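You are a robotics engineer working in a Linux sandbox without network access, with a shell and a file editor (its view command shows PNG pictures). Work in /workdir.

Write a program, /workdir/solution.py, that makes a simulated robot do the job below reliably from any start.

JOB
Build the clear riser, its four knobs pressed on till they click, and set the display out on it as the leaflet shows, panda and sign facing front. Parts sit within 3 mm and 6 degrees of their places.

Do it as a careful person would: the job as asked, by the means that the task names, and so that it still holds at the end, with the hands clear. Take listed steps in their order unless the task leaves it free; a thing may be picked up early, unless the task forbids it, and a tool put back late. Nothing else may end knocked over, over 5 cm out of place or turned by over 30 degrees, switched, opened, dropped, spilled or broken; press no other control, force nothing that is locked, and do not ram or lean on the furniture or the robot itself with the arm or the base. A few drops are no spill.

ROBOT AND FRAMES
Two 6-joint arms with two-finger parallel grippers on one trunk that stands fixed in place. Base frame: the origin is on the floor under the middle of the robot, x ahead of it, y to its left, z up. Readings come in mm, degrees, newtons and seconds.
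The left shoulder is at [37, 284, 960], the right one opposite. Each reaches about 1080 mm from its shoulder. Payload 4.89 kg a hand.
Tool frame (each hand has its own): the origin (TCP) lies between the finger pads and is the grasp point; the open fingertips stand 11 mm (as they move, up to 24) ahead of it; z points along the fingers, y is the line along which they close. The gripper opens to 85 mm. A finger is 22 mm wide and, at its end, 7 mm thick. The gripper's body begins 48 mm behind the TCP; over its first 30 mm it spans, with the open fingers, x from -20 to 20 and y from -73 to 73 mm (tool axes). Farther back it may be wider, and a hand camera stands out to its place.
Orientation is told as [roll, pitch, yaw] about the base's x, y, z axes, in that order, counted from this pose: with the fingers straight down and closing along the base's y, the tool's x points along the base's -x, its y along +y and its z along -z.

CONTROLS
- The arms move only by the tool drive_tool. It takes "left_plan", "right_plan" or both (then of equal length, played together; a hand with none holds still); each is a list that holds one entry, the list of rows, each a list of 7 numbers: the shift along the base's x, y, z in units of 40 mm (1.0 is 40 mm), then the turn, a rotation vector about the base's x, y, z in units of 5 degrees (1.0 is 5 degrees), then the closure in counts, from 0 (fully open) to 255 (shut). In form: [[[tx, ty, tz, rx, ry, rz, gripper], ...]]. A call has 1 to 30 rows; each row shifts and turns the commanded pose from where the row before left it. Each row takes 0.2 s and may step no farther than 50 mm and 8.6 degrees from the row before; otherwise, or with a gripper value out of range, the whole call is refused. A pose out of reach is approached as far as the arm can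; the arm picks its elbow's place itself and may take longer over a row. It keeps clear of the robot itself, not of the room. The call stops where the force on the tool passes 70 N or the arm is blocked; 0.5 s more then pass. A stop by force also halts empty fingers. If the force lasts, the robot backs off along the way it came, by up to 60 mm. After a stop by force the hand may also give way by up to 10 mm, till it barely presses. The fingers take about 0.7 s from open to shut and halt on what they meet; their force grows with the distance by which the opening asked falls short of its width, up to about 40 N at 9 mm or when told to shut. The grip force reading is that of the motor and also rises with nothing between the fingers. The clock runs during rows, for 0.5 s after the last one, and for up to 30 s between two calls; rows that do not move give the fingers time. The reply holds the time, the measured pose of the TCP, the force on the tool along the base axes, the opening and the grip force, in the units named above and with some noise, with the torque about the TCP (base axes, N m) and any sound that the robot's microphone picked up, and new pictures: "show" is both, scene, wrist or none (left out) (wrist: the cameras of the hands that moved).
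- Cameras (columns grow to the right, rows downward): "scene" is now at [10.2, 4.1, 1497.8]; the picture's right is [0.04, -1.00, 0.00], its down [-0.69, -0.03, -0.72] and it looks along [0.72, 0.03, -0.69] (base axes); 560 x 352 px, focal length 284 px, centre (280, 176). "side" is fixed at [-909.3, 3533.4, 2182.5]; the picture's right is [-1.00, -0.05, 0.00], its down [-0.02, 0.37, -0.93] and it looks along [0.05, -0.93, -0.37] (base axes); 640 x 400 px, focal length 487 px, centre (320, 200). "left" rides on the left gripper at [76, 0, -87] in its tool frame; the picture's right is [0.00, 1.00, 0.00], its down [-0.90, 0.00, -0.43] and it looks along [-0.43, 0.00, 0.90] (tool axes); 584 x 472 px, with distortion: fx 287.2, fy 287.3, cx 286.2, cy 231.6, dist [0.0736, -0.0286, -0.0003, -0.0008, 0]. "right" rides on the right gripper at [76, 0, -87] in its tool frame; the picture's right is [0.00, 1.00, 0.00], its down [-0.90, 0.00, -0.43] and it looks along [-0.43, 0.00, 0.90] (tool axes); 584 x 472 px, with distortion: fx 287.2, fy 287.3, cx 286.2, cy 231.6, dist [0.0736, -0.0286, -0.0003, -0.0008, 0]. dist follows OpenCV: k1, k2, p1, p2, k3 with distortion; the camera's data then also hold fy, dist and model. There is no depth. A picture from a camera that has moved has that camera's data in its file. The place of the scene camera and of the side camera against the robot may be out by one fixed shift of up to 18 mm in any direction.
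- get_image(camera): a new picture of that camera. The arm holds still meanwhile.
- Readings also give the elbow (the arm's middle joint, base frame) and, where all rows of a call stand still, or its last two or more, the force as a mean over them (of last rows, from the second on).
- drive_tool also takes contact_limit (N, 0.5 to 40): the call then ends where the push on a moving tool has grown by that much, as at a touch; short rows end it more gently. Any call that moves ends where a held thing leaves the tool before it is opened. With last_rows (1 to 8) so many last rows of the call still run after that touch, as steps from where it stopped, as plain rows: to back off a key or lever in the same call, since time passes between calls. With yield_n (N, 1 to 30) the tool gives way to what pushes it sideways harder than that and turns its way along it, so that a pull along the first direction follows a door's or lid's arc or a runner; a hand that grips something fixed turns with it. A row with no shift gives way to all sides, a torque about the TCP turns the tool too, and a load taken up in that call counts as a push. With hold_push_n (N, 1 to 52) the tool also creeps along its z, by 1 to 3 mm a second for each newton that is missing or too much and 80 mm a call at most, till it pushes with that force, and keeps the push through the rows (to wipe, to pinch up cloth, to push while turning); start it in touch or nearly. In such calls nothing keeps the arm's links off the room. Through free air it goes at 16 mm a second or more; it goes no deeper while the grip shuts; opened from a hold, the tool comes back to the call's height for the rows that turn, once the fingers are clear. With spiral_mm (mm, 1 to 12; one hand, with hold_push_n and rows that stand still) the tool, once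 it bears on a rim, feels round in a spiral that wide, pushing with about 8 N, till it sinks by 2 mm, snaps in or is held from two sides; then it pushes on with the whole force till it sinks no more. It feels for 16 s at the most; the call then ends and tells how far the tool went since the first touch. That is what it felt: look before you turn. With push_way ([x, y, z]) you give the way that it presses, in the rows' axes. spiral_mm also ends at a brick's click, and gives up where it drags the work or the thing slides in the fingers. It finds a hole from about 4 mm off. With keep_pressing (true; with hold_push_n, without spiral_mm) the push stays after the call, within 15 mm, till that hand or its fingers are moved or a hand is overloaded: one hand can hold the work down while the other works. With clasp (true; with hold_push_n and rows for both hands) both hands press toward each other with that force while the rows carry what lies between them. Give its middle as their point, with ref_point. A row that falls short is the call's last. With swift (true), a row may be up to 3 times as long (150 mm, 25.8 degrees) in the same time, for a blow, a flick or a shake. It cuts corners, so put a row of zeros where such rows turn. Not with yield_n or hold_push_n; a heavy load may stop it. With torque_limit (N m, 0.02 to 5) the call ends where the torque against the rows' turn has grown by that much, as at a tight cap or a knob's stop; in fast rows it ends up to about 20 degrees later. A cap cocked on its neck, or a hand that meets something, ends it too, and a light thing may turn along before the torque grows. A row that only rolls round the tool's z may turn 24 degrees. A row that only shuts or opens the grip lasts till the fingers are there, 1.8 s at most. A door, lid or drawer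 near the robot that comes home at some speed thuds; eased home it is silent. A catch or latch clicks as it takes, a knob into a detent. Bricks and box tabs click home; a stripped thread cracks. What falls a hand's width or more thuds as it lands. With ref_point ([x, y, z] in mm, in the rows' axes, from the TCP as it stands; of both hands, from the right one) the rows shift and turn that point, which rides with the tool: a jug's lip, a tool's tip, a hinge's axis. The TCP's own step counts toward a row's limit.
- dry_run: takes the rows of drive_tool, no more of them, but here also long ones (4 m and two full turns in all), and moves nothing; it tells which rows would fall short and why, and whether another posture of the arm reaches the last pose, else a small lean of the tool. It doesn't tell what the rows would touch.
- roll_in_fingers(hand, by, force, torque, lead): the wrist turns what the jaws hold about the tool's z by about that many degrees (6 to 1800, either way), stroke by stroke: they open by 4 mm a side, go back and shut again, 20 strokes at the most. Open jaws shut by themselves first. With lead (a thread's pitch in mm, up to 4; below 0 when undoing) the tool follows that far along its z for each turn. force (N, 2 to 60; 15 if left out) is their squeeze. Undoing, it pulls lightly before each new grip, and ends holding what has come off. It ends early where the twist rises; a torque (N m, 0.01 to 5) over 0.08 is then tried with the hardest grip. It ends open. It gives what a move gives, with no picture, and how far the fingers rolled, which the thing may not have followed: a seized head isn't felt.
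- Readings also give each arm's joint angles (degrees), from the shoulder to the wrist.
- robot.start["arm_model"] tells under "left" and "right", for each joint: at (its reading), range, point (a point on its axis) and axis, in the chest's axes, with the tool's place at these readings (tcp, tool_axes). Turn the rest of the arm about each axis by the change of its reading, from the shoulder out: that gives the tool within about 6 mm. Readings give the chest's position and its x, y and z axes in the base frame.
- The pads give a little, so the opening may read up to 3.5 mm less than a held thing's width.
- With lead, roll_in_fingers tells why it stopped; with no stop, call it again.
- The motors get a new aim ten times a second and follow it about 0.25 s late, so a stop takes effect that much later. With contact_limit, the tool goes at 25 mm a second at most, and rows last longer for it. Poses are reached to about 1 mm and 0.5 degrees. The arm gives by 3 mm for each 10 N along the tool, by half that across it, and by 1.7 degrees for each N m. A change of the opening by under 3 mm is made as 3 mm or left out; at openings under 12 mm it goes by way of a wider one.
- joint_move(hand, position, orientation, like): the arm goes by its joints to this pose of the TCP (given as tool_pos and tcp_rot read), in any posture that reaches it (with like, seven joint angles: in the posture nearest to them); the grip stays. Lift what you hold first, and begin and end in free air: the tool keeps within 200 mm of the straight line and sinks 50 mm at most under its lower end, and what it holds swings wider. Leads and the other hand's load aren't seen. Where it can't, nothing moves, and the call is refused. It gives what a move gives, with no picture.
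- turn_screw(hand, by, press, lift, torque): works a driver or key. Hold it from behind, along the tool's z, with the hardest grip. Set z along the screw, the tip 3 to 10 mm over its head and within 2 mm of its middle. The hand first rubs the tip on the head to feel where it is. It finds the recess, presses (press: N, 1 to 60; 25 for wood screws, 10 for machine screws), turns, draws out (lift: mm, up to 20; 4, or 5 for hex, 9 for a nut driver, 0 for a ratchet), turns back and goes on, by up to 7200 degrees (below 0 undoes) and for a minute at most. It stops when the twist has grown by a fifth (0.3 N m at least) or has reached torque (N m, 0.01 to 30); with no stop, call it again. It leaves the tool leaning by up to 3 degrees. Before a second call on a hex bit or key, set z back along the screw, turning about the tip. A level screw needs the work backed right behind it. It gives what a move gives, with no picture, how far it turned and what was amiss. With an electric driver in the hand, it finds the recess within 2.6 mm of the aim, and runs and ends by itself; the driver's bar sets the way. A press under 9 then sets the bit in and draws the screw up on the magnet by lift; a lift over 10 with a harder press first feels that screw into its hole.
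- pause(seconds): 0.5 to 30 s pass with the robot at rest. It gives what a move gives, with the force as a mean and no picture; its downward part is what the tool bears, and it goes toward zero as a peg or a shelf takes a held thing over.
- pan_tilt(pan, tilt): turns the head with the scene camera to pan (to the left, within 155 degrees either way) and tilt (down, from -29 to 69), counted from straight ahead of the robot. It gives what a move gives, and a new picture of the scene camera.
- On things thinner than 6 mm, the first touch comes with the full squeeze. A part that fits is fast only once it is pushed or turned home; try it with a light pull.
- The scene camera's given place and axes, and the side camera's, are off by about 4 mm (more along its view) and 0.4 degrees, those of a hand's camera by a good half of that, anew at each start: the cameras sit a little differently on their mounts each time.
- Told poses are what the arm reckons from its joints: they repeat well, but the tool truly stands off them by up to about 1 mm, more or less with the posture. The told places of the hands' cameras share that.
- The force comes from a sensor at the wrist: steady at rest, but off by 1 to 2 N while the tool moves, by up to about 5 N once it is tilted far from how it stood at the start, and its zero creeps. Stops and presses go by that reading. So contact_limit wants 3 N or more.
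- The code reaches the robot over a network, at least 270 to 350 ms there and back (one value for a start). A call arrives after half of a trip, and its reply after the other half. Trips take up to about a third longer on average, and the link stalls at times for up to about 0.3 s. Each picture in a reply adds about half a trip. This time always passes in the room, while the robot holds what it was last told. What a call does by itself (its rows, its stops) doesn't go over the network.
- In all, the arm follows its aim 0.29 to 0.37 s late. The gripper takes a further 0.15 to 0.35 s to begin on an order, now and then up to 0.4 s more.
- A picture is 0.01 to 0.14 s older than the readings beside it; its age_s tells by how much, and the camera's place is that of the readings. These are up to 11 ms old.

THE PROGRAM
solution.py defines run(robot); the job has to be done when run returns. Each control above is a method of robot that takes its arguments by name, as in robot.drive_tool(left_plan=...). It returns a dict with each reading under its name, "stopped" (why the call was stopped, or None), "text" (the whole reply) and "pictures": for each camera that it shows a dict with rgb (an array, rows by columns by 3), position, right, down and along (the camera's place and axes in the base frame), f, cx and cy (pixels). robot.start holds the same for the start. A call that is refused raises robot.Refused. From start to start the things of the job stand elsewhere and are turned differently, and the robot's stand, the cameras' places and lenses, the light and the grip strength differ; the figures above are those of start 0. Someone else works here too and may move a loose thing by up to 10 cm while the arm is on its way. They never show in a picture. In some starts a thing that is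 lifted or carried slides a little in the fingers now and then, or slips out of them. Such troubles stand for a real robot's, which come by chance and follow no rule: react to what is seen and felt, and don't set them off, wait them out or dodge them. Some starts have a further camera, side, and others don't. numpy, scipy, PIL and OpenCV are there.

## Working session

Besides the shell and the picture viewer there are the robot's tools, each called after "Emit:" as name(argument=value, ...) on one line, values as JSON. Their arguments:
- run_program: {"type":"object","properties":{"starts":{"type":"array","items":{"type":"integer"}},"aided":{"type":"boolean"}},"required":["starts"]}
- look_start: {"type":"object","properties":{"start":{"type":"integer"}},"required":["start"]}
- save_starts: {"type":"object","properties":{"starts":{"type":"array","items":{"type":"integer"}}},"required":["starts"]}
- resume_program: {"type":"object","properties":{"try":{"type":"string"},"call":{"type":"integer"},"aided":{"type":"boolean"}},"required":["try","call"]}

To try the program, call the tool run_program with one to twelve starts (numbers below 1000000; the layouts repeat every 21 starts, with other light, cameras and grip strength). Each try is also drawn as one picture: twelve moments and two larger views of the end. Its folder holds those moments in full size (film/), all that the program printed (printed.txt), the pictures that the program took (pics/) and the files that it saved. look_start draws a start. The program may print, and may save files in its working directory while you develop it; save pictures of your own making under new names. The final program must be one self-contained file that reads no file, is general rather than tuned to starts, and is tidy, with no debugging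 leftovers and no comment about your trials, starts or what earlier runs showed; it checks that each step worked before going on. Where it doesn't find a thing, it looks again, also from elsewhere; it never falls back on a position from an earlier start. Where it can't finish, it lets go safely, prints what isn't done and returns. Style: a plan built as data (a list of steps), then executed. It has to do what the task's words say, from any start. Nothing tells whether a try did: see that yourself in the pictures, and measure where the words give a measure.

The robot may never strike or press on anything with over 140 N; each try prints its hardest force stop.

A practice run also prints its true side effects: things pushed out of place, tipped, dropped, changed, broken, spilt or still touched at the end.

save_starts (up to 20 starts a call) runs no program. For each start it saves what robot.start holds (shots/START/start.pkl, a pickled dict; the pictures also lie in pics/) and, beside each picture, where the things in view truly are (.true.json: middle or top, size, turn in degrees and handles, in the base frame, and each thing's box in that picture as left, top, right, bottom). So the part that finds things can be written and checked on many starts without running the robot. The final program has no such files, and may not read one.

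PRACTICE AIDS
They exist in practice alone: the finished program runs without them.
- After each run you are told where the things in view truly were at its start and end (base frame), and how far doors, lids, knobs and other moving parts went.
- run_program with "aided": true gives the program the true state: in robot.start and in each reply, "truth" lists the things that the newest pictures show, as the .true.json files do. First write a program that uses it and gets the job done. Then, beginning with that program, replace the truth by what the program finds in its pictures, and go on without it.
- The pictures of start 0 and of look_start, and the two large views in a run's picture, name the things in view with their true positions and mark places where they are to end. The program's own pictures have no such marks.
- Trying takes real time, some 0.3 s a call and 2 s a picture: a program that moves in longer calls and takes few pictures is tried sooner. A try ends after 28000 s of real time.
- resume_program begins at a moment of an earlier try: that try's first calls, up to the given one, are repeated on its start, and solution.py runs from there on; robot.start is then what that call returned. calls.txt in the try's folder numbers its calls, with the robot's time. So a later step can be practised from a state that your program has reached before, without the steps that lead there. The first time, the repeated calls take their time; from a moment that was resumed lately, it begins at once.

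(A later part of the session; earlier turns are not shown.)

```bash
cd /workdir && cat build.sh && wc -l src/*.py && cat src/a_geometry.py src/b_shapes.py
```

```text
#!/bin/bash
# build.sh [dev]: join src/*.py into solution.py
cd /workdir
python - "$@" <<'PY'
import glob,sys
s='\n'.join(open(f).read() for f in sorted(glob.glob('src/[a-z]_*.py')))
for a in sys.argv[1:]: s+=open(a+'.py').read()
open('solution.py','w').write(s); compile(s,'solution.py','exec'); print(s.count('\n'),'lines')
PY
  116 src/a_geometry.py
  350 src/b_shapes.py
  451 src/c_vision.py
  251 src/d_space.py
   93 src/e_hands.py
  176 src/f_scene.py
  567 src/g_job.py
 2004 total
"""Build the clear riser and set the cocoa display out on it as the leaflet shows.

The hand cameras find every part and are calibrated on the deck's printed outlines. The plinth
is drawn to where both arms reach it. Each step of PLAN then looks at its part, chooses a grasp
that is free at both ends, carries the part low, seats it by touch and looks at the result.
Lengths are in mm, angles in degrees, forces in newtons; poses are 4x4 matrices in the base frame.
"""
from contextlib import suppress
from dataclasses import dataclass, field
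from functools import cache, cached_property
from itertools import compress, islice, product

import cv2
import numpy as np
from scipy.ndimage import map_coordinates
from scipy.optimize import least_squares
from scipy.spatial import ConvexHull
from scipy.spatial.transform import Rotation

TABLE = 740.0
X, Y, Z = np.eye(3)
inverse = np.linalg.inv


class Setback(Exception):
    """An attempt went wrong in a way that another look and another try may mend."""


# ------------------------------------------------------------------------------------ geometry

def length(vectors):
    return np.linalg.norm(vectors, axis=-1)


def frame(position=(0, 0, 0), rotation=np.eye(3)):
    """Poses from positions and rotation matrices; leading axes broadcast."""
    position, rotation = np.asarray(position, float), np.asarray(rotation, float)
    poses = np.zeros(np.broadcast_shapes(position.shape[:-1], rotation.shape[:-2]) + (4, 4))
    poses[..., :3, :3], poses[..., :3, 3], poses[..., 3, 3] = rotation, position, 1
    return poses


def turned(vectors):
    """Poses that only turn, by these rotation vectors."""
    vectors = np.asarray(vectors, float)
    matrices = Rotation.from_rotvec(vectors.reshape(-1, 3), degrees=True).as_matrix()
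    return frame(rotation=matrices.reshape(vectors.shape[:-1] + (3, 3)))


def about(axis, angles):
    return turned(np.multiply.outer(angles, axis))


def level(x, y, z, yaw=0):
    return frame(np.stack(np.broadcast_arrays(x, y, z), -1)) @ about(Z, yaw)


def raised(poses, height):
    return frame(np.multiply.outer(height, Z)) @ poses


def nudged(pose, change, pivot=(0, 0, 0)):
    """The pose shifted by change[:3] and turned by change[3:] about a pivot, in its own axes."""
    return pose @ frame(np.add(pivot, change[:3])) @ turned(change[3:]) @ frame(np.negative(pivot))


def apply(poses, points):
    return np.asarray(points) @ poses[..., :3, :3].swapaxes(-1, -2) + poses[..., None, :3, 3]


def place_of(poses):
    return poses[..., :3, 3]


def yaw_of(poses):
    return np.degrees(np.arctan2(poses[..., 1, 0], poses[..., 0, 0]))


def tilt_of(poses):
    return np.degrees(np.arccos(np.clip(poses[..., 2, 2], -1, 1)))


def angle_between(first, second):
    trace = (first[..., :3, :3] * second[..., :3, :3]).sum((-1, -2))
    return np.degrees(np.arccos(np.clip((trace - 1) / 2, -1, 1)))


def wrap(angles):
    return (angles + 180) % 360 - 180


def grid(*axes):
    """All combinations of the values, one array for each axis."""
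    return [a.ravel() for a in np.meshgrid(*axes, indexing="ij")]


def outline(half_x, half_y, corner):
    """The corners of a rounded rectangle."""
    arc = np.radians(np.linspace(0, 90, 7 if corner > 6 else 3))
    quarter = np.c_[half_x - corner * (1 - np.cos(arc)), half_y - corner * (1 - np.sin(arc))]
    return np.vstack([quarter, quarter[::-1] * (-1, 1), -quarter, quarter[::-1] * (1, -1)])


def spread_over(spans, spacing):
    """Where evenly spaced points fall on a chain of spans: on which span, and at what share."""
    walked = np.r_[0, np.cumsum(spans)]
    stops = np.arange(0, walked[-1], spacing)
    span = np.searchsorted(walked, stops, "right") - 1
    return span, ((stops - walked[span]) / spans[span])[:, None]


def trace(corners, spacing):
    """Evenly spaced points around a polygon."""
    sides = np.roll(corners, -1, 0) - corners
    side, share = spread_over(length(sides), spacing)
    return corners[side] + share * sides[side]

# -------------------------------------------------------------------------------------- shapes
# A thing's origin is the middle of its underside and its front is its own -y side.

@dataclass(eq=False)
class Part:
    """A convex piece of a thing. Its role is "solid", "support" (things may stand on it),
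    "print" (a flat patch), "line" (a printed outline) or "clear" (solid, but not to be seen)."""
    colour: str
    points: np.ndarray
    role: str = "solid"

    @cached_property
    def hull(self):
        return ConvexHull(self.points)

    @cached_property
    def planes(self):
        return np.unique(self.hull.equations.round(4), axis=0)

    def silhouette(self, eye):
        """The two ends of each edge that parts the facets facing the eye from the others."""
        hull = self.hull
        facing = hull.equations[:, :3] @ eye + hull.equations[:, 3] > 0
        facet, corner = np.nonzero(facing[:, None] & ~facing[hull.neighbors])
        return [self.points[hull.simplices[facet, (corner + i) % 3]] for i in (1, 2)]

    def moved(self, pose):
        return Part(self.colour, apply(pose, self.points), self.role)

    def contains(self, points):
        return (points @ self.planes[:, :3].T + self.planes[:, 3]).max(-1) < -0.05

    def crossed(self, starts, ways, first, last):
        """Whether the lines start + t * way pass through the part, for t from first to last."""
        outside = starts @ self.planes[:, :3].T + self.planes[:, 3] + 0.6
        rate = ways @ self.planes[:, :3].T + 1e-9
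        crossing = -outside / rate
        enters = np.where(rate < 0, crossing, first).max(-1).clip(min=first)
        return enters < np.where(rate > 0, crossing, last).min(-1).clip(max=last)

    def surface(self, count):
        """Points spread over the surface, and their normals."""
        if self.role == "line":
            ring = self.points[:len(self.points) // 2]
            points = trace(ring, length(ring - np.roll(ring, 1, 0)).sum() / count)
            return points, np.tile(Z, (len(points), 1))
        corners = self.points[self.hull.simplices]
        area = np.cumsum(length(np.cross(*(corners[:, 1:] - corners[:, :1]).swapaxes(0, 1))))
        facet = np.searchsorted(area, (np.arange(count) + 0.5) / count * area[-1])
        weights = np.random.default_rng(0).dirichlet((1, 1, 1), count)
        return np.einsum("nk,nkd->nd", weights, corners[facet]), self.hull.equations[facet, :3]


def slab(colour, half_x, half_y, bottom, top, at=(0, 0), corner=0.2, role="solid"):
    ring = outline(half_x, half_y, corner) + at
    return Part(colour, np.vstack([np.c_[ring, np.full(len(ring), z)] for z in (top, bottom)]), role)


def soft_box(colour, half_x, half_y, bottom, top, radius):
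    """A box with all of its edges rounded."""
    insets = [(radius * (1 - np.cos(a)), radius * (1 - np.sin(a))) for a in np.radians([0, 45, 80])]
    return Part(colour, np.vstack([
        slab(colour, half_x - side, half_y - side, bottom + end, top - end, corner=radius - side).points
        for side, end in insets]))


def lathe(colour, profile, at=(0, 0), role="solid"):
    angles = np.radians(np.arange(0, 360, 15))
    rings = [np.c_[r * np.cos(angles), r * np.sin(angles), np.full(24, z)] for r, z in profile]
    return Part(colour, np.vstack(rings) + (*at, 0), role)


def drum(colour, radius, bottom, top, at=(0, 0), role="solid"):
    return lathe(colour, [(radius, top), (radius, bottom)], at, role)


def egg(colour, centre, radii, turn=(0, 0, 0)):
    ball = lathe(colour, [(np.cos(a), np.sin(a)) for a in np.radians(np.arange(-80, 90, 20))])
    rotation = Rotation.from_euler("xyz", turn, degrees=True).as_matrix()
    return Part(colour, ball.points * radii).moved(frame(centre, rotation))


# The ways of resting, by how far the thing has tipped over and has rolled about its own axis.
RESTS = {"upright": (0, 0), "on its head": (150, 0), "upside down": (180, 0),
         **{f"lying {roll}": (90, roll) for roll in range(0, 360, 45)}}
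LYING = list(RESTS)[3:]
PROPPED = 73                # the tilt of a post that lies with one end on the plinth or the rack


@cache
def tipped(rest):
    return about(Y, RESTS[rest][0]) @ about(Z, RESTS[rest][1])


@dataclass(eq=False)
class Shape:
    """What a kind of thing looks like, and the ways in which it comes to rest on level ground,
    the one in which it is set down first. It looks the same again after a turn by `repeat`."""
    parts: list
    repeat: int = 360
    rests: tuple = ("upright",)

    @cached_property
    def points(self):
        return np.vstack([part.points for part in self.parts])

    @cached_property
    def middle(self):
        return (self.points.min(0) + self.points.max(0)) / 2

    @cached_property
    def radius(self):
        return length(self.points - self.middle).max()

    @cache
    def resting(self, rest):
        """Its pose over the origin when it rests this way: rocked till its weight lies lowest."""
        if rest == "upright":
            return frame()
        pose = about(Y, PROPPED)
        if rest != "propped":
            poses = turned(np.transpose(grid(*[np.arange(-12, 13)] * 2, 0))) @ tipped(rest)
            below = poses[:, 2, :3] @ (self.samples[0].mean(0) - self.points).T
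            pose = poses[(below.max(1) + 0.03 * angle_between(poses, tipped(rest))).argmin()]
        pose = pose @ frame(-self.middle)
        return raised(pose, -apply(pose, self.points)[:, 2].min())

    @cached_property
    def solids(self):
        return [part for part in self.parts if part.role in ("solid", "support")]

    @cached_property
    def samples(self):
        """Points on the visible surface, with their normals and the bits of their colours."""
        coloured = [part for part in self.parts if part.colour]
        total = sum(part.hull.area ** 0.5 for part in coloured)
        found = []
        for part in coloured:
            points, normals = part.surface(int(260 * part.hull.area ** 0.5 / total))
            bare = np.ones(len(points), bool)
            for other in self.parts:
                if other.role not in ("clear", "line"):
                    bare &= ~other.contains(points)
            found.append((points[bare], normals[bare], np.full(bare.sum(), bits_of(part))))
        return [np.concatenate(column) for column in zip(*found)]


POST_HOLES = [(-163, 73.5), (163, 73.5), (-163, -2.5), (163, -2.5)]
SOCKETS = {"yellow": (-125, -60), "orange": (-55, -60), "blue": (15, -60)}
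SLOT = (110, -60)
MARKS = {"green tub": (-112, -3.1), "red tub": (-43, -3.1), "panda": (28.1, -3.1),
         "dish": (103.2, -3.1)}
RACK_HOLES = [(x, 0) for x in (-72, -24, 24, 72)]
PLINTH_TOP, RACK_TOP, DECK_TOP, DISH_FLOOR, SHOULDER = 20, 18, 5, 4, 98


def plinth_shape():
    flat = dict(bottom=PLINTH_TOP - 0.1, top=PLINTH_TOP + 0.1, role="print")
    parts = [slab("wood", 189.8, 94.7, 0, PLINTH_TOP, role="support"),
             slab("brass", 44.8, 8, PLINTH_TOP, PLINTH_TOP + 12, SLOT)]
    parts += [drum("", 3.9, at=at, **flat) for at in POST_HOLES]
    for colour, (x, y) in SOCKETS.items():
        parts += [drum(colour, 19.6, at=(x, y), **flat),
                  slab(colour, 22, 6.8, at=(x, y - 28.1), **flat)]
    return Shape(parts)


def deck_shape():
    line = dict(bottom=DECK_TOP - 0.5, top=DECK_TOP - 0.4, role="line")
    return Shape([slab("line", 30.3, 24.3, at=MARKS["green tub"], corner=4, **line),
                  slab("line", 30.3, 24.3, at=MARKS["red tub"], corner=4, **line),
                  drum("line", 27.4, at=MARKS["panda"], **line),
                  slab("line", 29.3, 51.3, at=MARKS["dish"], corner=4, **line),
                  slab("", 180, 57.5, 0, DECK_TOP, role="clear"),
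                  slab("", 148, 2, DECK_TOP, 30, (0, 55.5), role="clear")])


def tin_shape(colour):
    return Shape([drum(colour, 17.6, 0, 49.5), drum(colour, 18.3, 49.5, 61.5),
                  drum("label", 17.8, 19, 40, role="print")], 15, ("upright", "lying 0"))


def tub_shape(colour):
    return Shape([soft_box(colour, 27.4, 21.3, 0, 84, 3.4), soft_box(colour, 29, 23, 76.6, 88, 3.9),
                  slab("label", 20.1, 21.5, 15.6, 60.8, role="print")],
                 180, ("upright", "lying 0", "lying 90"))


def dish_shape():
    walls = [slab("", 1.5, 48, 0, 20, (x, 0), role="clear") for x in (-26.3, 26.3)]
    walls += [slab("", 25, 1.5, 0, 20, (0, y), role="clear") for y in (-49.3, 49.3)]
    return Shape([slab("rim", 26.5, 49.4, 19.7, 19.8, corner=11, role="line"), *walls,
                  slab("paper glare", 20, 43, 0, DISH_FLOOR - 1, corner=8, role="floor")],
                 180, ("upright", "upside down", "lying 0"))


def panda_shape():
    parts = [drum("lawn", 26.3, 0, 5.5), egg("paper glare", (0, 2.9, 26.4), (20.3, 18, 21.7)),
             egg("paper glare", (0, -0.2, 58.9), (18.7, 16.4, 16.4))]
    for side in (-1, 1):
        parts += [egg("black", (side * 13.1, 0.6, 73.2), (5.6, 2.7, 5.8)),
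                  egg("black", (side * 6.3, -13, 59.5), (4.5, 3, 5)),
                  egg("black", (side * 15.1, -6.2, 36.8), (5.8, 12.6, 6), (21.5, 0, -19.5 * side)),
                  egg("black", (side * 12.4, -14.7, 15.5), (8.2, 10.6, 6.9))]
    return Shape(parts, rests=("upright", *LYING))


def leaflet_shape():
    parts = [slab("paper label", 211, 1.5, 1, 70, role="print"), slab("", 212, 1, 0, 304)]
    return Shape([part.moved(about(X, -29.5)) for part in parts])


SHAPES = {
    "plinth": plinth_shape(),
    "deck": deck_shape(),
    "leaflet": leaflet_shape(),
    "rack": Shape([slab("wood", 95, 25, 0, RACK_TOP, role="support")], repeat=180),
    "holder": Shape([slab("wood", 45, 22, 0, 6), slab("wood", 45, 8, 6, 18)], repeat=180),
    "post": Shape([drum("gleam", 3.6, 0, 13), drum("gleam", 7.5, 13, SHOULDER),
                   drum("gleam", 7.5, SHOULDER - 0.1, SHOULDER + 0.1, role="print"),
                   lathe("gleam", [(3.8, SHOULDER), (3.8, 112), (2.6, 113.3)])], 15,
                  ("lying 0", "propped")),
    "sign": Shape([slab("purple", 40, 2, 0, 60)], rests=("lying 270", "lying 90", "upright", "lying 0")),
    "knob": Shape([lathe("brass", [(10, 0), (9.9, 13.5), (9, 16.3), (5.5, 18)]),
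                   drum("black", 4, -0.1, 0.1, role="print")],
                  15, ("upright", "lying 0", "upside down")),
    "dish": dish_shape(),
    "panda": panda_shape(),
    "truffle": Shape([lathe("foil", [(10.6, 0), (10.8, 7), (10.6, 11), (9.3, 14.5), (6.3, 17.3),
                                     (2.5, 19.5)]), drum("foil", 10.6, -0.1, 0.1, role="print")],
                     15, ("upright", "lying 0", "on its head")),
    **{f"{colour} tin": tin_shape(colour) for colour in SOCKETS},
    **{f"{colour} tub": tub_shape(colour) for colour in ("green", "red")},
}
PORTABLE = set(SHAPES) - {"plinth", "deck", "leaflet", "rack", "holder"}
SIGN_IN_HOLDER = frame((0, 0, 6))
SHAPES["sign in holder"] = Shape(
    [SHAPES["sign"].parts[0].moved(SIGN_IN_HOLDER), *SHAPES["holder"].parts], repeat=180)


class Thing:
    """Something on the table. It moves along with the thing that it is `on`, and its `rim` tells
    how deep it sits in a hole of that thing, or over a peg."""

    def __init__(self, kind, pose, on=None, rim=0, lost=False):
        self.kind, self.on, self.rim, self.lost = kind, on, rim, lost
        self.pose, self.misses = pose, 0
        self.measured = False       # whether its yaw is known better than one picture tells it
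        self.seats = []             # where it was last bound for, and where it was taken from

    @property
    def pose(self):
        return self.on.pose @ self.local if self.on else self.local

    @pose.setter
    def pose(self, pose):
        self.local = inverse(self.on.pose) @ pose if self.on else pose

    @property
    def seat(self):
        return Seat(self.on, self.local, self.rim)

    def lose(self):
        self.lost, self.seats = True, [self.seat]

    def attach(self, base):
        pose, self.on = self.pose, base
        self.pose = pose

    @property
    def shape(self):
        return SHAPES[self.kind]

    @property
    def centre(self):
        return apply(self.pose, [self.shape.middle])[0]

    @property
    def rest(self):
        up = self.pose[2]
        return max(RESTS, key=lambda rest: tipped(rest)[2] @ up)

    @property
    def lies(self):
        return 0 < RESTS[self.rest][0] < 180

    @property
    def shows_yaw(self):
        return self.shape.repeat > 15 or self.lies

    @property
    def loose(self):
        return self.kind in PORTABLE and self.on is None

    def rides_on(self, other):
        return self is other or (self.on is not None and self.on.rides_on(other))


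@dataclass
class Seat:
    """A place for a thing, in the frame of the thing under it or, without one, on the table."""
    base: Thing
    place: np.ndarray
    rim: float = 0

    @property
    def pose(self):
        return self.base.pose @ self.place if self.base else self.place

    def holds(self, thing):
        """Whether the thing sits here, well within what the job allows."""
        miss, repeat = inverse(self.pose) @ thing.pose, thing.shape.repeat
        turn = abs((yaw_of(miss) + repeat / 2) % repeat - repeat / 2) * thing.shows_yaw
        near = length(place_of(miss)) < (3 if thing.kind == "deck" else 2)
        return thing.on is self.base and near and max(turn, tilt_of(miss)) < 4

    def receive(self, thing):
        thing.on, thing.local, thing.rim, thing.measured = self.base, self.place, self.rim, False


# --------------------------------------------------------------------------------- the gripper

OPEN = 85.3


def fingertip(opening):
    """How far the fingertips stand ahead of the TCP; they swing forward as they close."""
    return np.sqrt(57.5 ** 2 - (opening / 2 - 5.5) ** 2) - 33


def finger_parts(opening):
    """Pad, back and knuckle of both fingers in the tool frame, from rows of
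    (half width, inner y, outer y, z)."""
    y, tip = opening / 2, fingertip(opening)
    pad = [(11, y, y + 7.3, tip), (11, y, y + 7.3, tip - 37.5)]
    back = [(8, y + 7, y + 10.5, tip - 8.5), (8, y + 7, y + 12.5, tip - 11.5),
            (11, y + 7, y + 14, tip - 37.5)]
    knuckle = [(13.5, y + 3, y + 14, tip - 37.5), (19.5, y + 2, y + 31, tip - 49),
               (19.5, 8, 62 + y / 4, -75)]
    return [Part("", np.array([(sx * half, sy * edge, z) for half, *edges, z in rows
                               for edge in edges for sx in (-1, 1)]))
            for rows in (pad, back, knuckle) for sy in (-1, 1)]


PALM = slab("", 22, 30, -80, -54)
WRIST = [drum("", 42, -150, -80), slab("", 30, 26, -125, -72, (72, 0)),
         slab("", 12, 26, -120, -68, (-48, 0))]
FOREARM = drum("", 62, -300, -150)
```

```bash
cd /workdir && cat src/d_space.py src/e_hands.py
```

```text
# ------------------------------------------------------------------------ reach and free space

DOWN = frame(rotation=np.diag([-1.0, 1, -1]))


def tool_pose(position, angles):
    return frame(position, Rotation.from_euler("xyz", angles, degrees=True).as_matrix()) @ DOWN


def posture(side, tools):
    """For poses of the left (1) or right (-1) tool: the reach that the arm has to spare,
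    the roll of its last joint, and the level direction in which it points."""
    mirror = np.array([1, side, 1])
    x, z = tools[..., :3, 0] * mirror, tools[..., :3, 2] * mirror
    wrist = place_of(tools) * mirror - 242 * z - (60, 420, 960)
    pan = np.arctan2(wrist[..., 1], wrist[..., 0]) + np.arcsin(134 / length(wrist[..., :2]))
    ahead = np.stack([np.cos(pan), np.sin(pan), 0 * pan], -1)
    link = np.cross(z, np.cross(Z, ahead))
    link /= length(link)[..., None]
    spare = 817 - np.sqrt(length(wrist - 100 * link) ** 2 - 134 ** 2)
    roll = np.degrees(np.arctan2(-(x * np.cross(link, z)).sum(-1), -(x * link).sum(-1)))
    return spare, roll, ahead * mirror


def within_reach(side, tools):
    """The poses, drawn toward the shoulder where the arm would not get there."""
    for _ in range(2):
        spare, _, ahead = posture(side, tools)
        tools = frame(ahead * np.minimum(spare - 4, 0)[..., None]) @ tools
    return tools


def blend(side, start, goal):
    """Closely spaced tool poses from start to goal that turn the way the wrist can."""
    ends = []
    for pose in (start, goal):
        angles = Rotation.from_matrix((pose @ DOWN)[:3, :3]).as_euler("xyz", degrees=True)
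        ahead = posture(side, pose)[2]
        pan = np.degrees(np.arctan2(ahead[1], ahead[0]))
        ends.append(np.r_[place_of(pose), angles[:2], pan + wrap(angles[2] - pan)])
    change = ends[1] - ends[0]
    rows = int(np.ceil(max(length(change[:3]) / 24, length(change[3:]) / 7, 1)))
    values = np.linspace(*ends, 4 * rows + 1)
    return tool_pose(values[:, :3], values[:, 3:])


def skin(parts, spacing, margin=0):
    """Points all over the parts; a fourth column holds the margin to be kept around each."""
    dense = np.vstack([part.points for part in parts] + [part.surface(3000)[0] for part in parts])
    points = dense[np.unique((dense / spacing).round(), axis=0, return_index=True)[1]]
    return np.c_[points, np.full(len(points), margin)]


@cache
def gripper_skin(opening):
    fingers = finger_parts(opening)
    return np.vstack([skin(fingers[:4], 6), skin(fingers[4:] + [PALM], 13, 2),
                      skin(WRIST, 22, 6), skin([FOREARM], 45, 12)])


@cache
def thing_skin(shape):
    return skin(shape.parts, np.clip(shape.radius / 5, 6, 16))


class Relief:
    """The height of the things over each millimetre of the table, widened by even margins."""
    CORNER, SIZE, UNIT = np.array([450, -800]), np.array([850, 1700]), 0.01

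    def __init__(self, things):
        self.heights = np.zeros((15, *self.SIZE), np.uint16)
        for part in [part.moved(thing.pose) for thing in things for part in thing.shape.parts
                     if part.role not in ("print", "line")]:
            corners = self.cells(part.points)
            low, high = corners.min(0), corners.max(0) + 1
            inside = np.zeros(high - low, np.uint8)
            cv2.fillConvexPoly(inside, cv2.convexHull(corners - low)[..., ::-1].copy(), 1)
            cells = np.argwhere(inside) + low
            roofs = part.planes[part.planes[:, 2] > 0.1]
            top = (-((cells + self.CORNER) @ roofs[:, :2].T + roofs[:, 3]) / roofs[:, 2]).min(-1)
            top = (top.clip(max=part.points[:, 2].max()) - TABLE).clip(0, 600) / self.UNIT
            where = (0, *cells.T)
            self.heights[where] = np.maximum(self.heights[where], top.round())
        cross = cv2.getStructuringElement(cv2.MORPH_CROSS, (3, 3))
        for narrow, wide in zip(self.heights, self.heights[1:]):
            wide[:] = cv2.dilate(cv2.dilate(narrow, cross), square(3))

    def cells(self, points):
        return np.clip(points[..., :2] - self.CORNER + 0.5, 0, self.SIZE - 1).astype(np.int32)

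    def overlap(self, poses, body, margin):
        """How far a body in each of these poses would have to rise to clear everything."""
        widths, rises = (body[:, 3].astype(int) + margin) // 2, []
        for batch in np.array_split(poses, len(poses) // 100 + 1):
            world = apply(batch, body[:, :3])
            x, y = np.moveaxis(self.cells(world), -1, 0)
            rises.append((TABLE + self.UNIT * self.heights[widths, x, y] - world[..., 2]).max(-1))
        return np.concatenate(rises)

    def crowding(self, poses, body):
        """A cost for the poses that grows as the room around the body shrinks."""
        cost, free = np.full(len(poses), np.inf), np.arange(len(poses))
        for margin, price in ((0, 9), (2, 2), (4, 0.7), (6, 0.25), (10, 0)):
            free = free[self.overlap(poses[free], body, margin) < -0.4]
            cost[free] = price
        return cost

    def route(self, side, start, goal, body, gap):
        """Poses that lead straight up from start and then, `gap` above all things, over goal."""
        poses = blend(side, start, goal)
        poses[:, 2, 3] = min(start[2, 3], goal[2, 3])
        for _ in range(2):
            rise = self.overlap(poses, body, 14) + gap
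            rise[-1] = max(rise[-1], goal[2, 3] - poses[-1, 2, 3])
            rise[0] = max(rise[0], start[2, 3] - poses[0, 2, 3])
            apart = abs(np.subtract.outer(*[np.arange(len(poses))] * 2))
            heights = (poses[:, 2, 3] + rise.clip(min=0) - 8 * (apart - 4).clip(min=0)).max(1)
            poses[:, 2, 3] = heights
            poses = within_reach(side, poses)
        return [poses[0], *poses[::4]]


# -------------------------------------------------------------------------------------- grasps

@dataclass(frozen=True)
class Handle:
    """Two opposite faces of a thing that the fingers can pinch."""
    width: float
    depths: tuple           # heights for the fingers' lowest corner, the best first
    azimuths: tuple = (0,)  # at 0 the fingers close along the thing's y
    at: tuple = (0, 0)
    shifts: tuple = (0,)    # along the faces
    squeeze: float = 12     # by how much the opening asked falls short of the width
    gap: float = 7          # by how much the fingers open to let go
    lean: float = 55        # the most that the tool may lean along the faces
    turns: int = 15         # the thing is put down turned by a multiple of this
    hover: float = 0        # how far over its seat the thing is let go, where the fingers lack room
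    cost: float = 0
    rest: str = "upright"   # how the thing rests in the frame that all this is given in


HANDLES = {
    "plinth": [Handle(36.5, (8.5,), (90, 270), (-20, -60), lean=15),
               Handle(36.5, (8.5,), (90, 270), (-90, -60), lean=15, cost=1),
               Handle(15, (21.5,), (0, 180), SLOT, (0, -25, 25), cost=8)],
    "deck": [Handle(4, (DECK_TOP + 1.2,), (0, 180), (0, 55.5), lean=25)],
    "post": [Handle(15, (50, 60, 70))],
    "sign": [Handle(4, (18, 30), (0, 180))],
    "knob": [Handle(19.8, (2, 4), squeeze=3)],
    "dish": [Handle(55.6, (1.5, 5), (90,), shifts=(0, -15, 15), squeeze=4),
             Handle(3, (DISH_FLOOR + 2,), (90, 270), (26, 0), (0, -15, 15), gap=5, cost=6),
             Handle(3, (DISH_FLOOR + 2,), (0, 180), (0, 49.3), gap=5, cost=9)],
    "panda": [Handle(38, (24, 34), (0, 180), (0, 1.5)), Handle(41, (24, 34), (90, 270), cost=1)],
    "truffle": [Handle(21.4, (3,), (90,), squeeze=2.5, turns=180, hover=5),
                Handle(21.4, (7.5,), (90,), squeeze=2.5, turns=180, hover=0.5, cost=6),
                Handle(21.4, (3,), squeeze=2.5, hover=5, cost=8)],
    **{f"{colour} tin": [Handle(36.4, (17, 26, 36))] for colour in SOCKETS},
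    **{f"{colour} tub": [Handle(46, (44, 48, 60), (0,), shifts=(0, -16, 16), squeeze=6),
                         Handle(57.6, (44, 48, 60), (90,), shifts=(0, -11, 11), squeeze=6)]
       for colour in ("green", "red")},
}
KNOB_TOP = Handle(0, (18,))


@cache
def handles(kind, rest):
    """The usual handles of an upright thing; else those across its middle, as it lies."""
    if rest == "upright":
        return HANDLES[kind]
    body = apply(SHAPES[kind].resting(rest), skin(SHAPES[kind].parts, 0.3)[:, :3])
    height = body[:, 2].max()
    depths = (0.5 if height < 10 else 1.2, *[depth for depth in (8, 20) if depth < height / 2 - 4])
    found = []
    for azimuths, (along, across) in {(0, 180): body.T[:2], (90, 270): body.T[1::-1]}.items():
        width, slack = np.ptp(across[abs(along) < 11]), max(np.ptp(along) / 2 - 40, 2)
        if width < OPEN - 4:
            found.append(Handle(width, depths, azimuths, shifts=(0, -slack, slack), rest=rest,
                                squeeze=HANDLES[kind][0].squeeze + 1))
    return found


@cache
def grasps(shape, handle):
    """Tool poses in the thing's frame, one row for each turn after which the thing looks the
    same again, and a cost for each column."""
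    leans = np.arange(-handle.lean, handle.lean + 1, 5)
    azimuth, depth, shift, lean, centred = grid(handle.azimuths, handle.depths, handle.shifts,
                                                leans, (0, 1))
    corner = -11 * np.clip(lean / 35, -1, 1) * (1 - centred)
    height = depth + (11 - abs(corner)) * abs(np.sin(np.radians(lean)))
    poses = (inverse(shape.resting(handle.rest)) @ level(*handle.at, height, azimuth)
             @ level(shift, 0, 0) @ about(Y, lean) @ DOWN
             @ level(-corner, 0, -fingertip(handle.width)))
    rank = (depth[:, None] == handle.depths).argmax(1)
    cost = handle.cost + 1.5 * rank + 2 * (shift != 0) + 3 * centred
    keep = (centred == 0) | (abs(lean) >= 35)
    knuckles = skin(finger_parts(handle.width - 3)[4:] + [PALM], 5)[:, :3]
    keep[keep] = [not any(solid.contains(apply(pose, knuckles)).any() for solid in shape.solids)
                  for pose in poses[keep]]
    return about(Z, np.arange(0, 360, shape.repeat))[:, None] @ poses[keep], cost[keep]


def effort(side, tools, relief, opening):
    """A cost for working at each of the tool poses, infinite where the arm cannot."""
    spare, roll, _ = posture(side, raised(tools, 20))
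    lean = tilt_of(tools @ DOWN)
    cost = (lean / 22) ** 2 + (roll / 125) ** 4 + ((25 - spare).clip(min=0) / 10) ** 2
    cost += 1.5 * (-tools[..., 2, 0]).clip(min=0) + 30 * tools[..., 2, 1] ** 2
    possible = (spare > 3) & (abs(roll) < 169) & (lean < 58) & (abs(tools[..., 2, 1]) < 0.3)
    cost[possible] += relief.crowding(tools[possible], gripper_skin(round(opening)))
    return np.where(possible, cost, np.inf), roll


@dataclass
class Move:
    """A way to take a thing and to bring it to a goal."""
    cost: float
    side: int
    handle: Handle
    opening: float
    grasp: np.ndarray       # the tool's pose in the thing's frame
    spin: np.ndarray        # which of the goal's equal turns the thing ends in


def choose_move(thing, goal, before, after, choices):
    """The cheapest move, given the relief when it is taken and when it is let go; or None.
    For a thing that the fingers keep missing, the choice is varied."""
    moves = []
    for side, handle in product((1, -1), choices):
        poses, cost = grasps(thing.shape, handle)
        cost = cost + np.random.default_rng(thing.misses).random(len(cost)) * (thing.misses > 1) * 4
        leave, last_roll = effort(side, raised(goal, handle.hover) @ poses, after,
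                                  min(handle.width + handle.gap, OPEN))
        leave[np.arange(0, 360, thing.shape.repeat) % handle.turns > 0] = np.inf
        if np.isinf(leave).all():
            continue
        useful = np.isfinite(leave).any(0)
        poses, cost, leave, last_roll = (a[..., useful, :, :] if a.ndim > 2 else a[..., useful]
                                         for a in (poses, cost, leave, last_roll))
        for gap, price in ((15, 0), (handle.gap, 3)):
            opening = min(handle.width + gap, OPEN)
            take, first_roll = effort(side, thing.pose @ poses, before, opening)
            total = take[:, None] + leave + abs(first_roll[:, None] - last_roll) / 150 + cost
            first, last, column = np.unravel_index(total.argmin(), total.shape)
            moves.append(Move(total.min() + price, side, handle, opening, poses[first, column],
                              poses[last, column] @ inverse(poses[first, column])))
            if total.min() < 6:
                break
    return min((move for move in moves if np.isfinite(move.cost)), key=lambda move: move.cost,
               default=None)

# --------------------------------------------------------------------------------------- hands

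class Hand:
    """One arm with its gripper and its camera."""

    def __init__(self, robot, name, side):
        self.robot, self.name, self.side = robot, name, side
        self.lens, self.asked, self.clicked = Lens(), OPEN, False
        self.held, self.grasp, self.handle, self.tries = None, None, None, 0
        self.note(robot.start)

    def note(self, reply):
        self.tool = tool_pose(reply[f"{self.name}_tool_pos"], reply[f"{self.name}_tcp_rot"])
        self.opening = reply[f"{self.name}_grip_width"]
        self.force = np.array(reply[f"{self.name}_contact_force"])
        self.clicked |= "snap" in reply["text"] or "click" in reply["text"]
        if self.held:
            self.held.pose = self.tool @ inverse(self.grasp)

    def play(self, rows, **options):
        """Play rows of six numbers; returns why the robot stopped short, or None."""
        counts = int(np.clip(round((OPEN - self.asked) / 0.335), 0, 255))
        for first in range(0, len(rows), 30):
            plan = [[[*map(float, row), counts] for row in rows[first:first + 30]]]
            reply = self.robot.drive_tool(**{f"{self.name}_plan": plan}, **options)
            self.note(reply)
            empty = self.opening < self.asked + 1.3 or "left the tool" in (reply["stopped"] or "")
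            if self.held and empty:
                thing, self.held = self.held, None
                thing.lost = True
                raise Setback(f"the {thing.kind} slipped out of the fingers")
            if reply["stopped"]:
                return reply["stopped"]
        return None

    def rows(self, poses, strides):
        """The rows that lead through the poses, each leg in strides of at most so many mm."""
        rows, last = [], self.tool
        for pose, stride in zip(poses, np.broadcast_to(strides, len(poses))):
            shift = place_of(pose) - place_of(last)
            turn = Rotation.from_matrix(pose[:3, :3] @ last[:3, :3].T).as_rotvec(degrees=True)
            count = int(np.ceil(max(length(shift) / stride, length(turn) / min(8, stride), 1)))
            rows += [np.r_[shift / 40, turn / 5] / count] * count
            last = pose
        return rows

    def go(self, poses, stride=30):
        """Move through free air."""
        stopped = self.play(self.rows(poses, stride) + [np.zeros(6)])
        if stopped or length(place_of(self.tool) - place_of(poses[-1])) > 12:
            raise Setback(f"the {self.name} arm did not get through ({stopped or 'it fell short'})")

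    def lower(self, goal, gently=0, limit=4):
        """Go down to the goal, the last `gently` mm slowly, or till the tool meets something.
        Returns how far above the goal it then stands."""
        height = self.tool[2, 3] - goal[2, 3]
        self.go([within_reach(self.side, raised(goal, height))])
        beyond = 2 if self.held and not self.handle.hover else 0
        legs = [raised(goal, min(height, gently)), raised(goal, -beyond)]
        self.play(self.rows(legs, (5, 1.5)), contact_limit=limit)
        return self.tool[2, 3] - goal[2, 3]

    def slack(self):
        """How far the held thing could slide down before it left the fingers."""
        tips = apply(self.tool, [fingertip(self.opening) * Z])
        return apply(self.held.pose, self.held.shape.points)[:, 2].max() - tips[0, 2]

    def rise(self, height):
        self.go([raised(self.tool, height)])

    def press(self, force, seconds=1.0, **options):
        """Push straight down with this force, then ease off. Returns the force that was reached."""
        self.play([np.zeros(6)] * round(seconds / 0.2), hold_push_n=force, push_way=[0, 0, -1],
                  **options)
        reached = self.force[2]
        for _ in range(3):
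            if self.force[2] > 5:
                self.rise(0.25 * (self.force[2] - 2))
        return reached

    def move_fingers(self, opening):
        self.asked = float(np.clip(opening, 0, OPEN))
        self.play([np.zeros(6)] * 4)

    def look(self):
        picture = self.robot.get_image(camera=self.name)["pictures"][self.name]
        return View(picture, self.lens, self.tool, self.opening)


def vantage(point, distance, angles):
    """The tool pose at these angles from which the hand's camera looks at the point."""
    return tool_pose(point, angles) @ frame(np.array([0.43, 0, -0.9]) * distance - (76, 0, -87))
```

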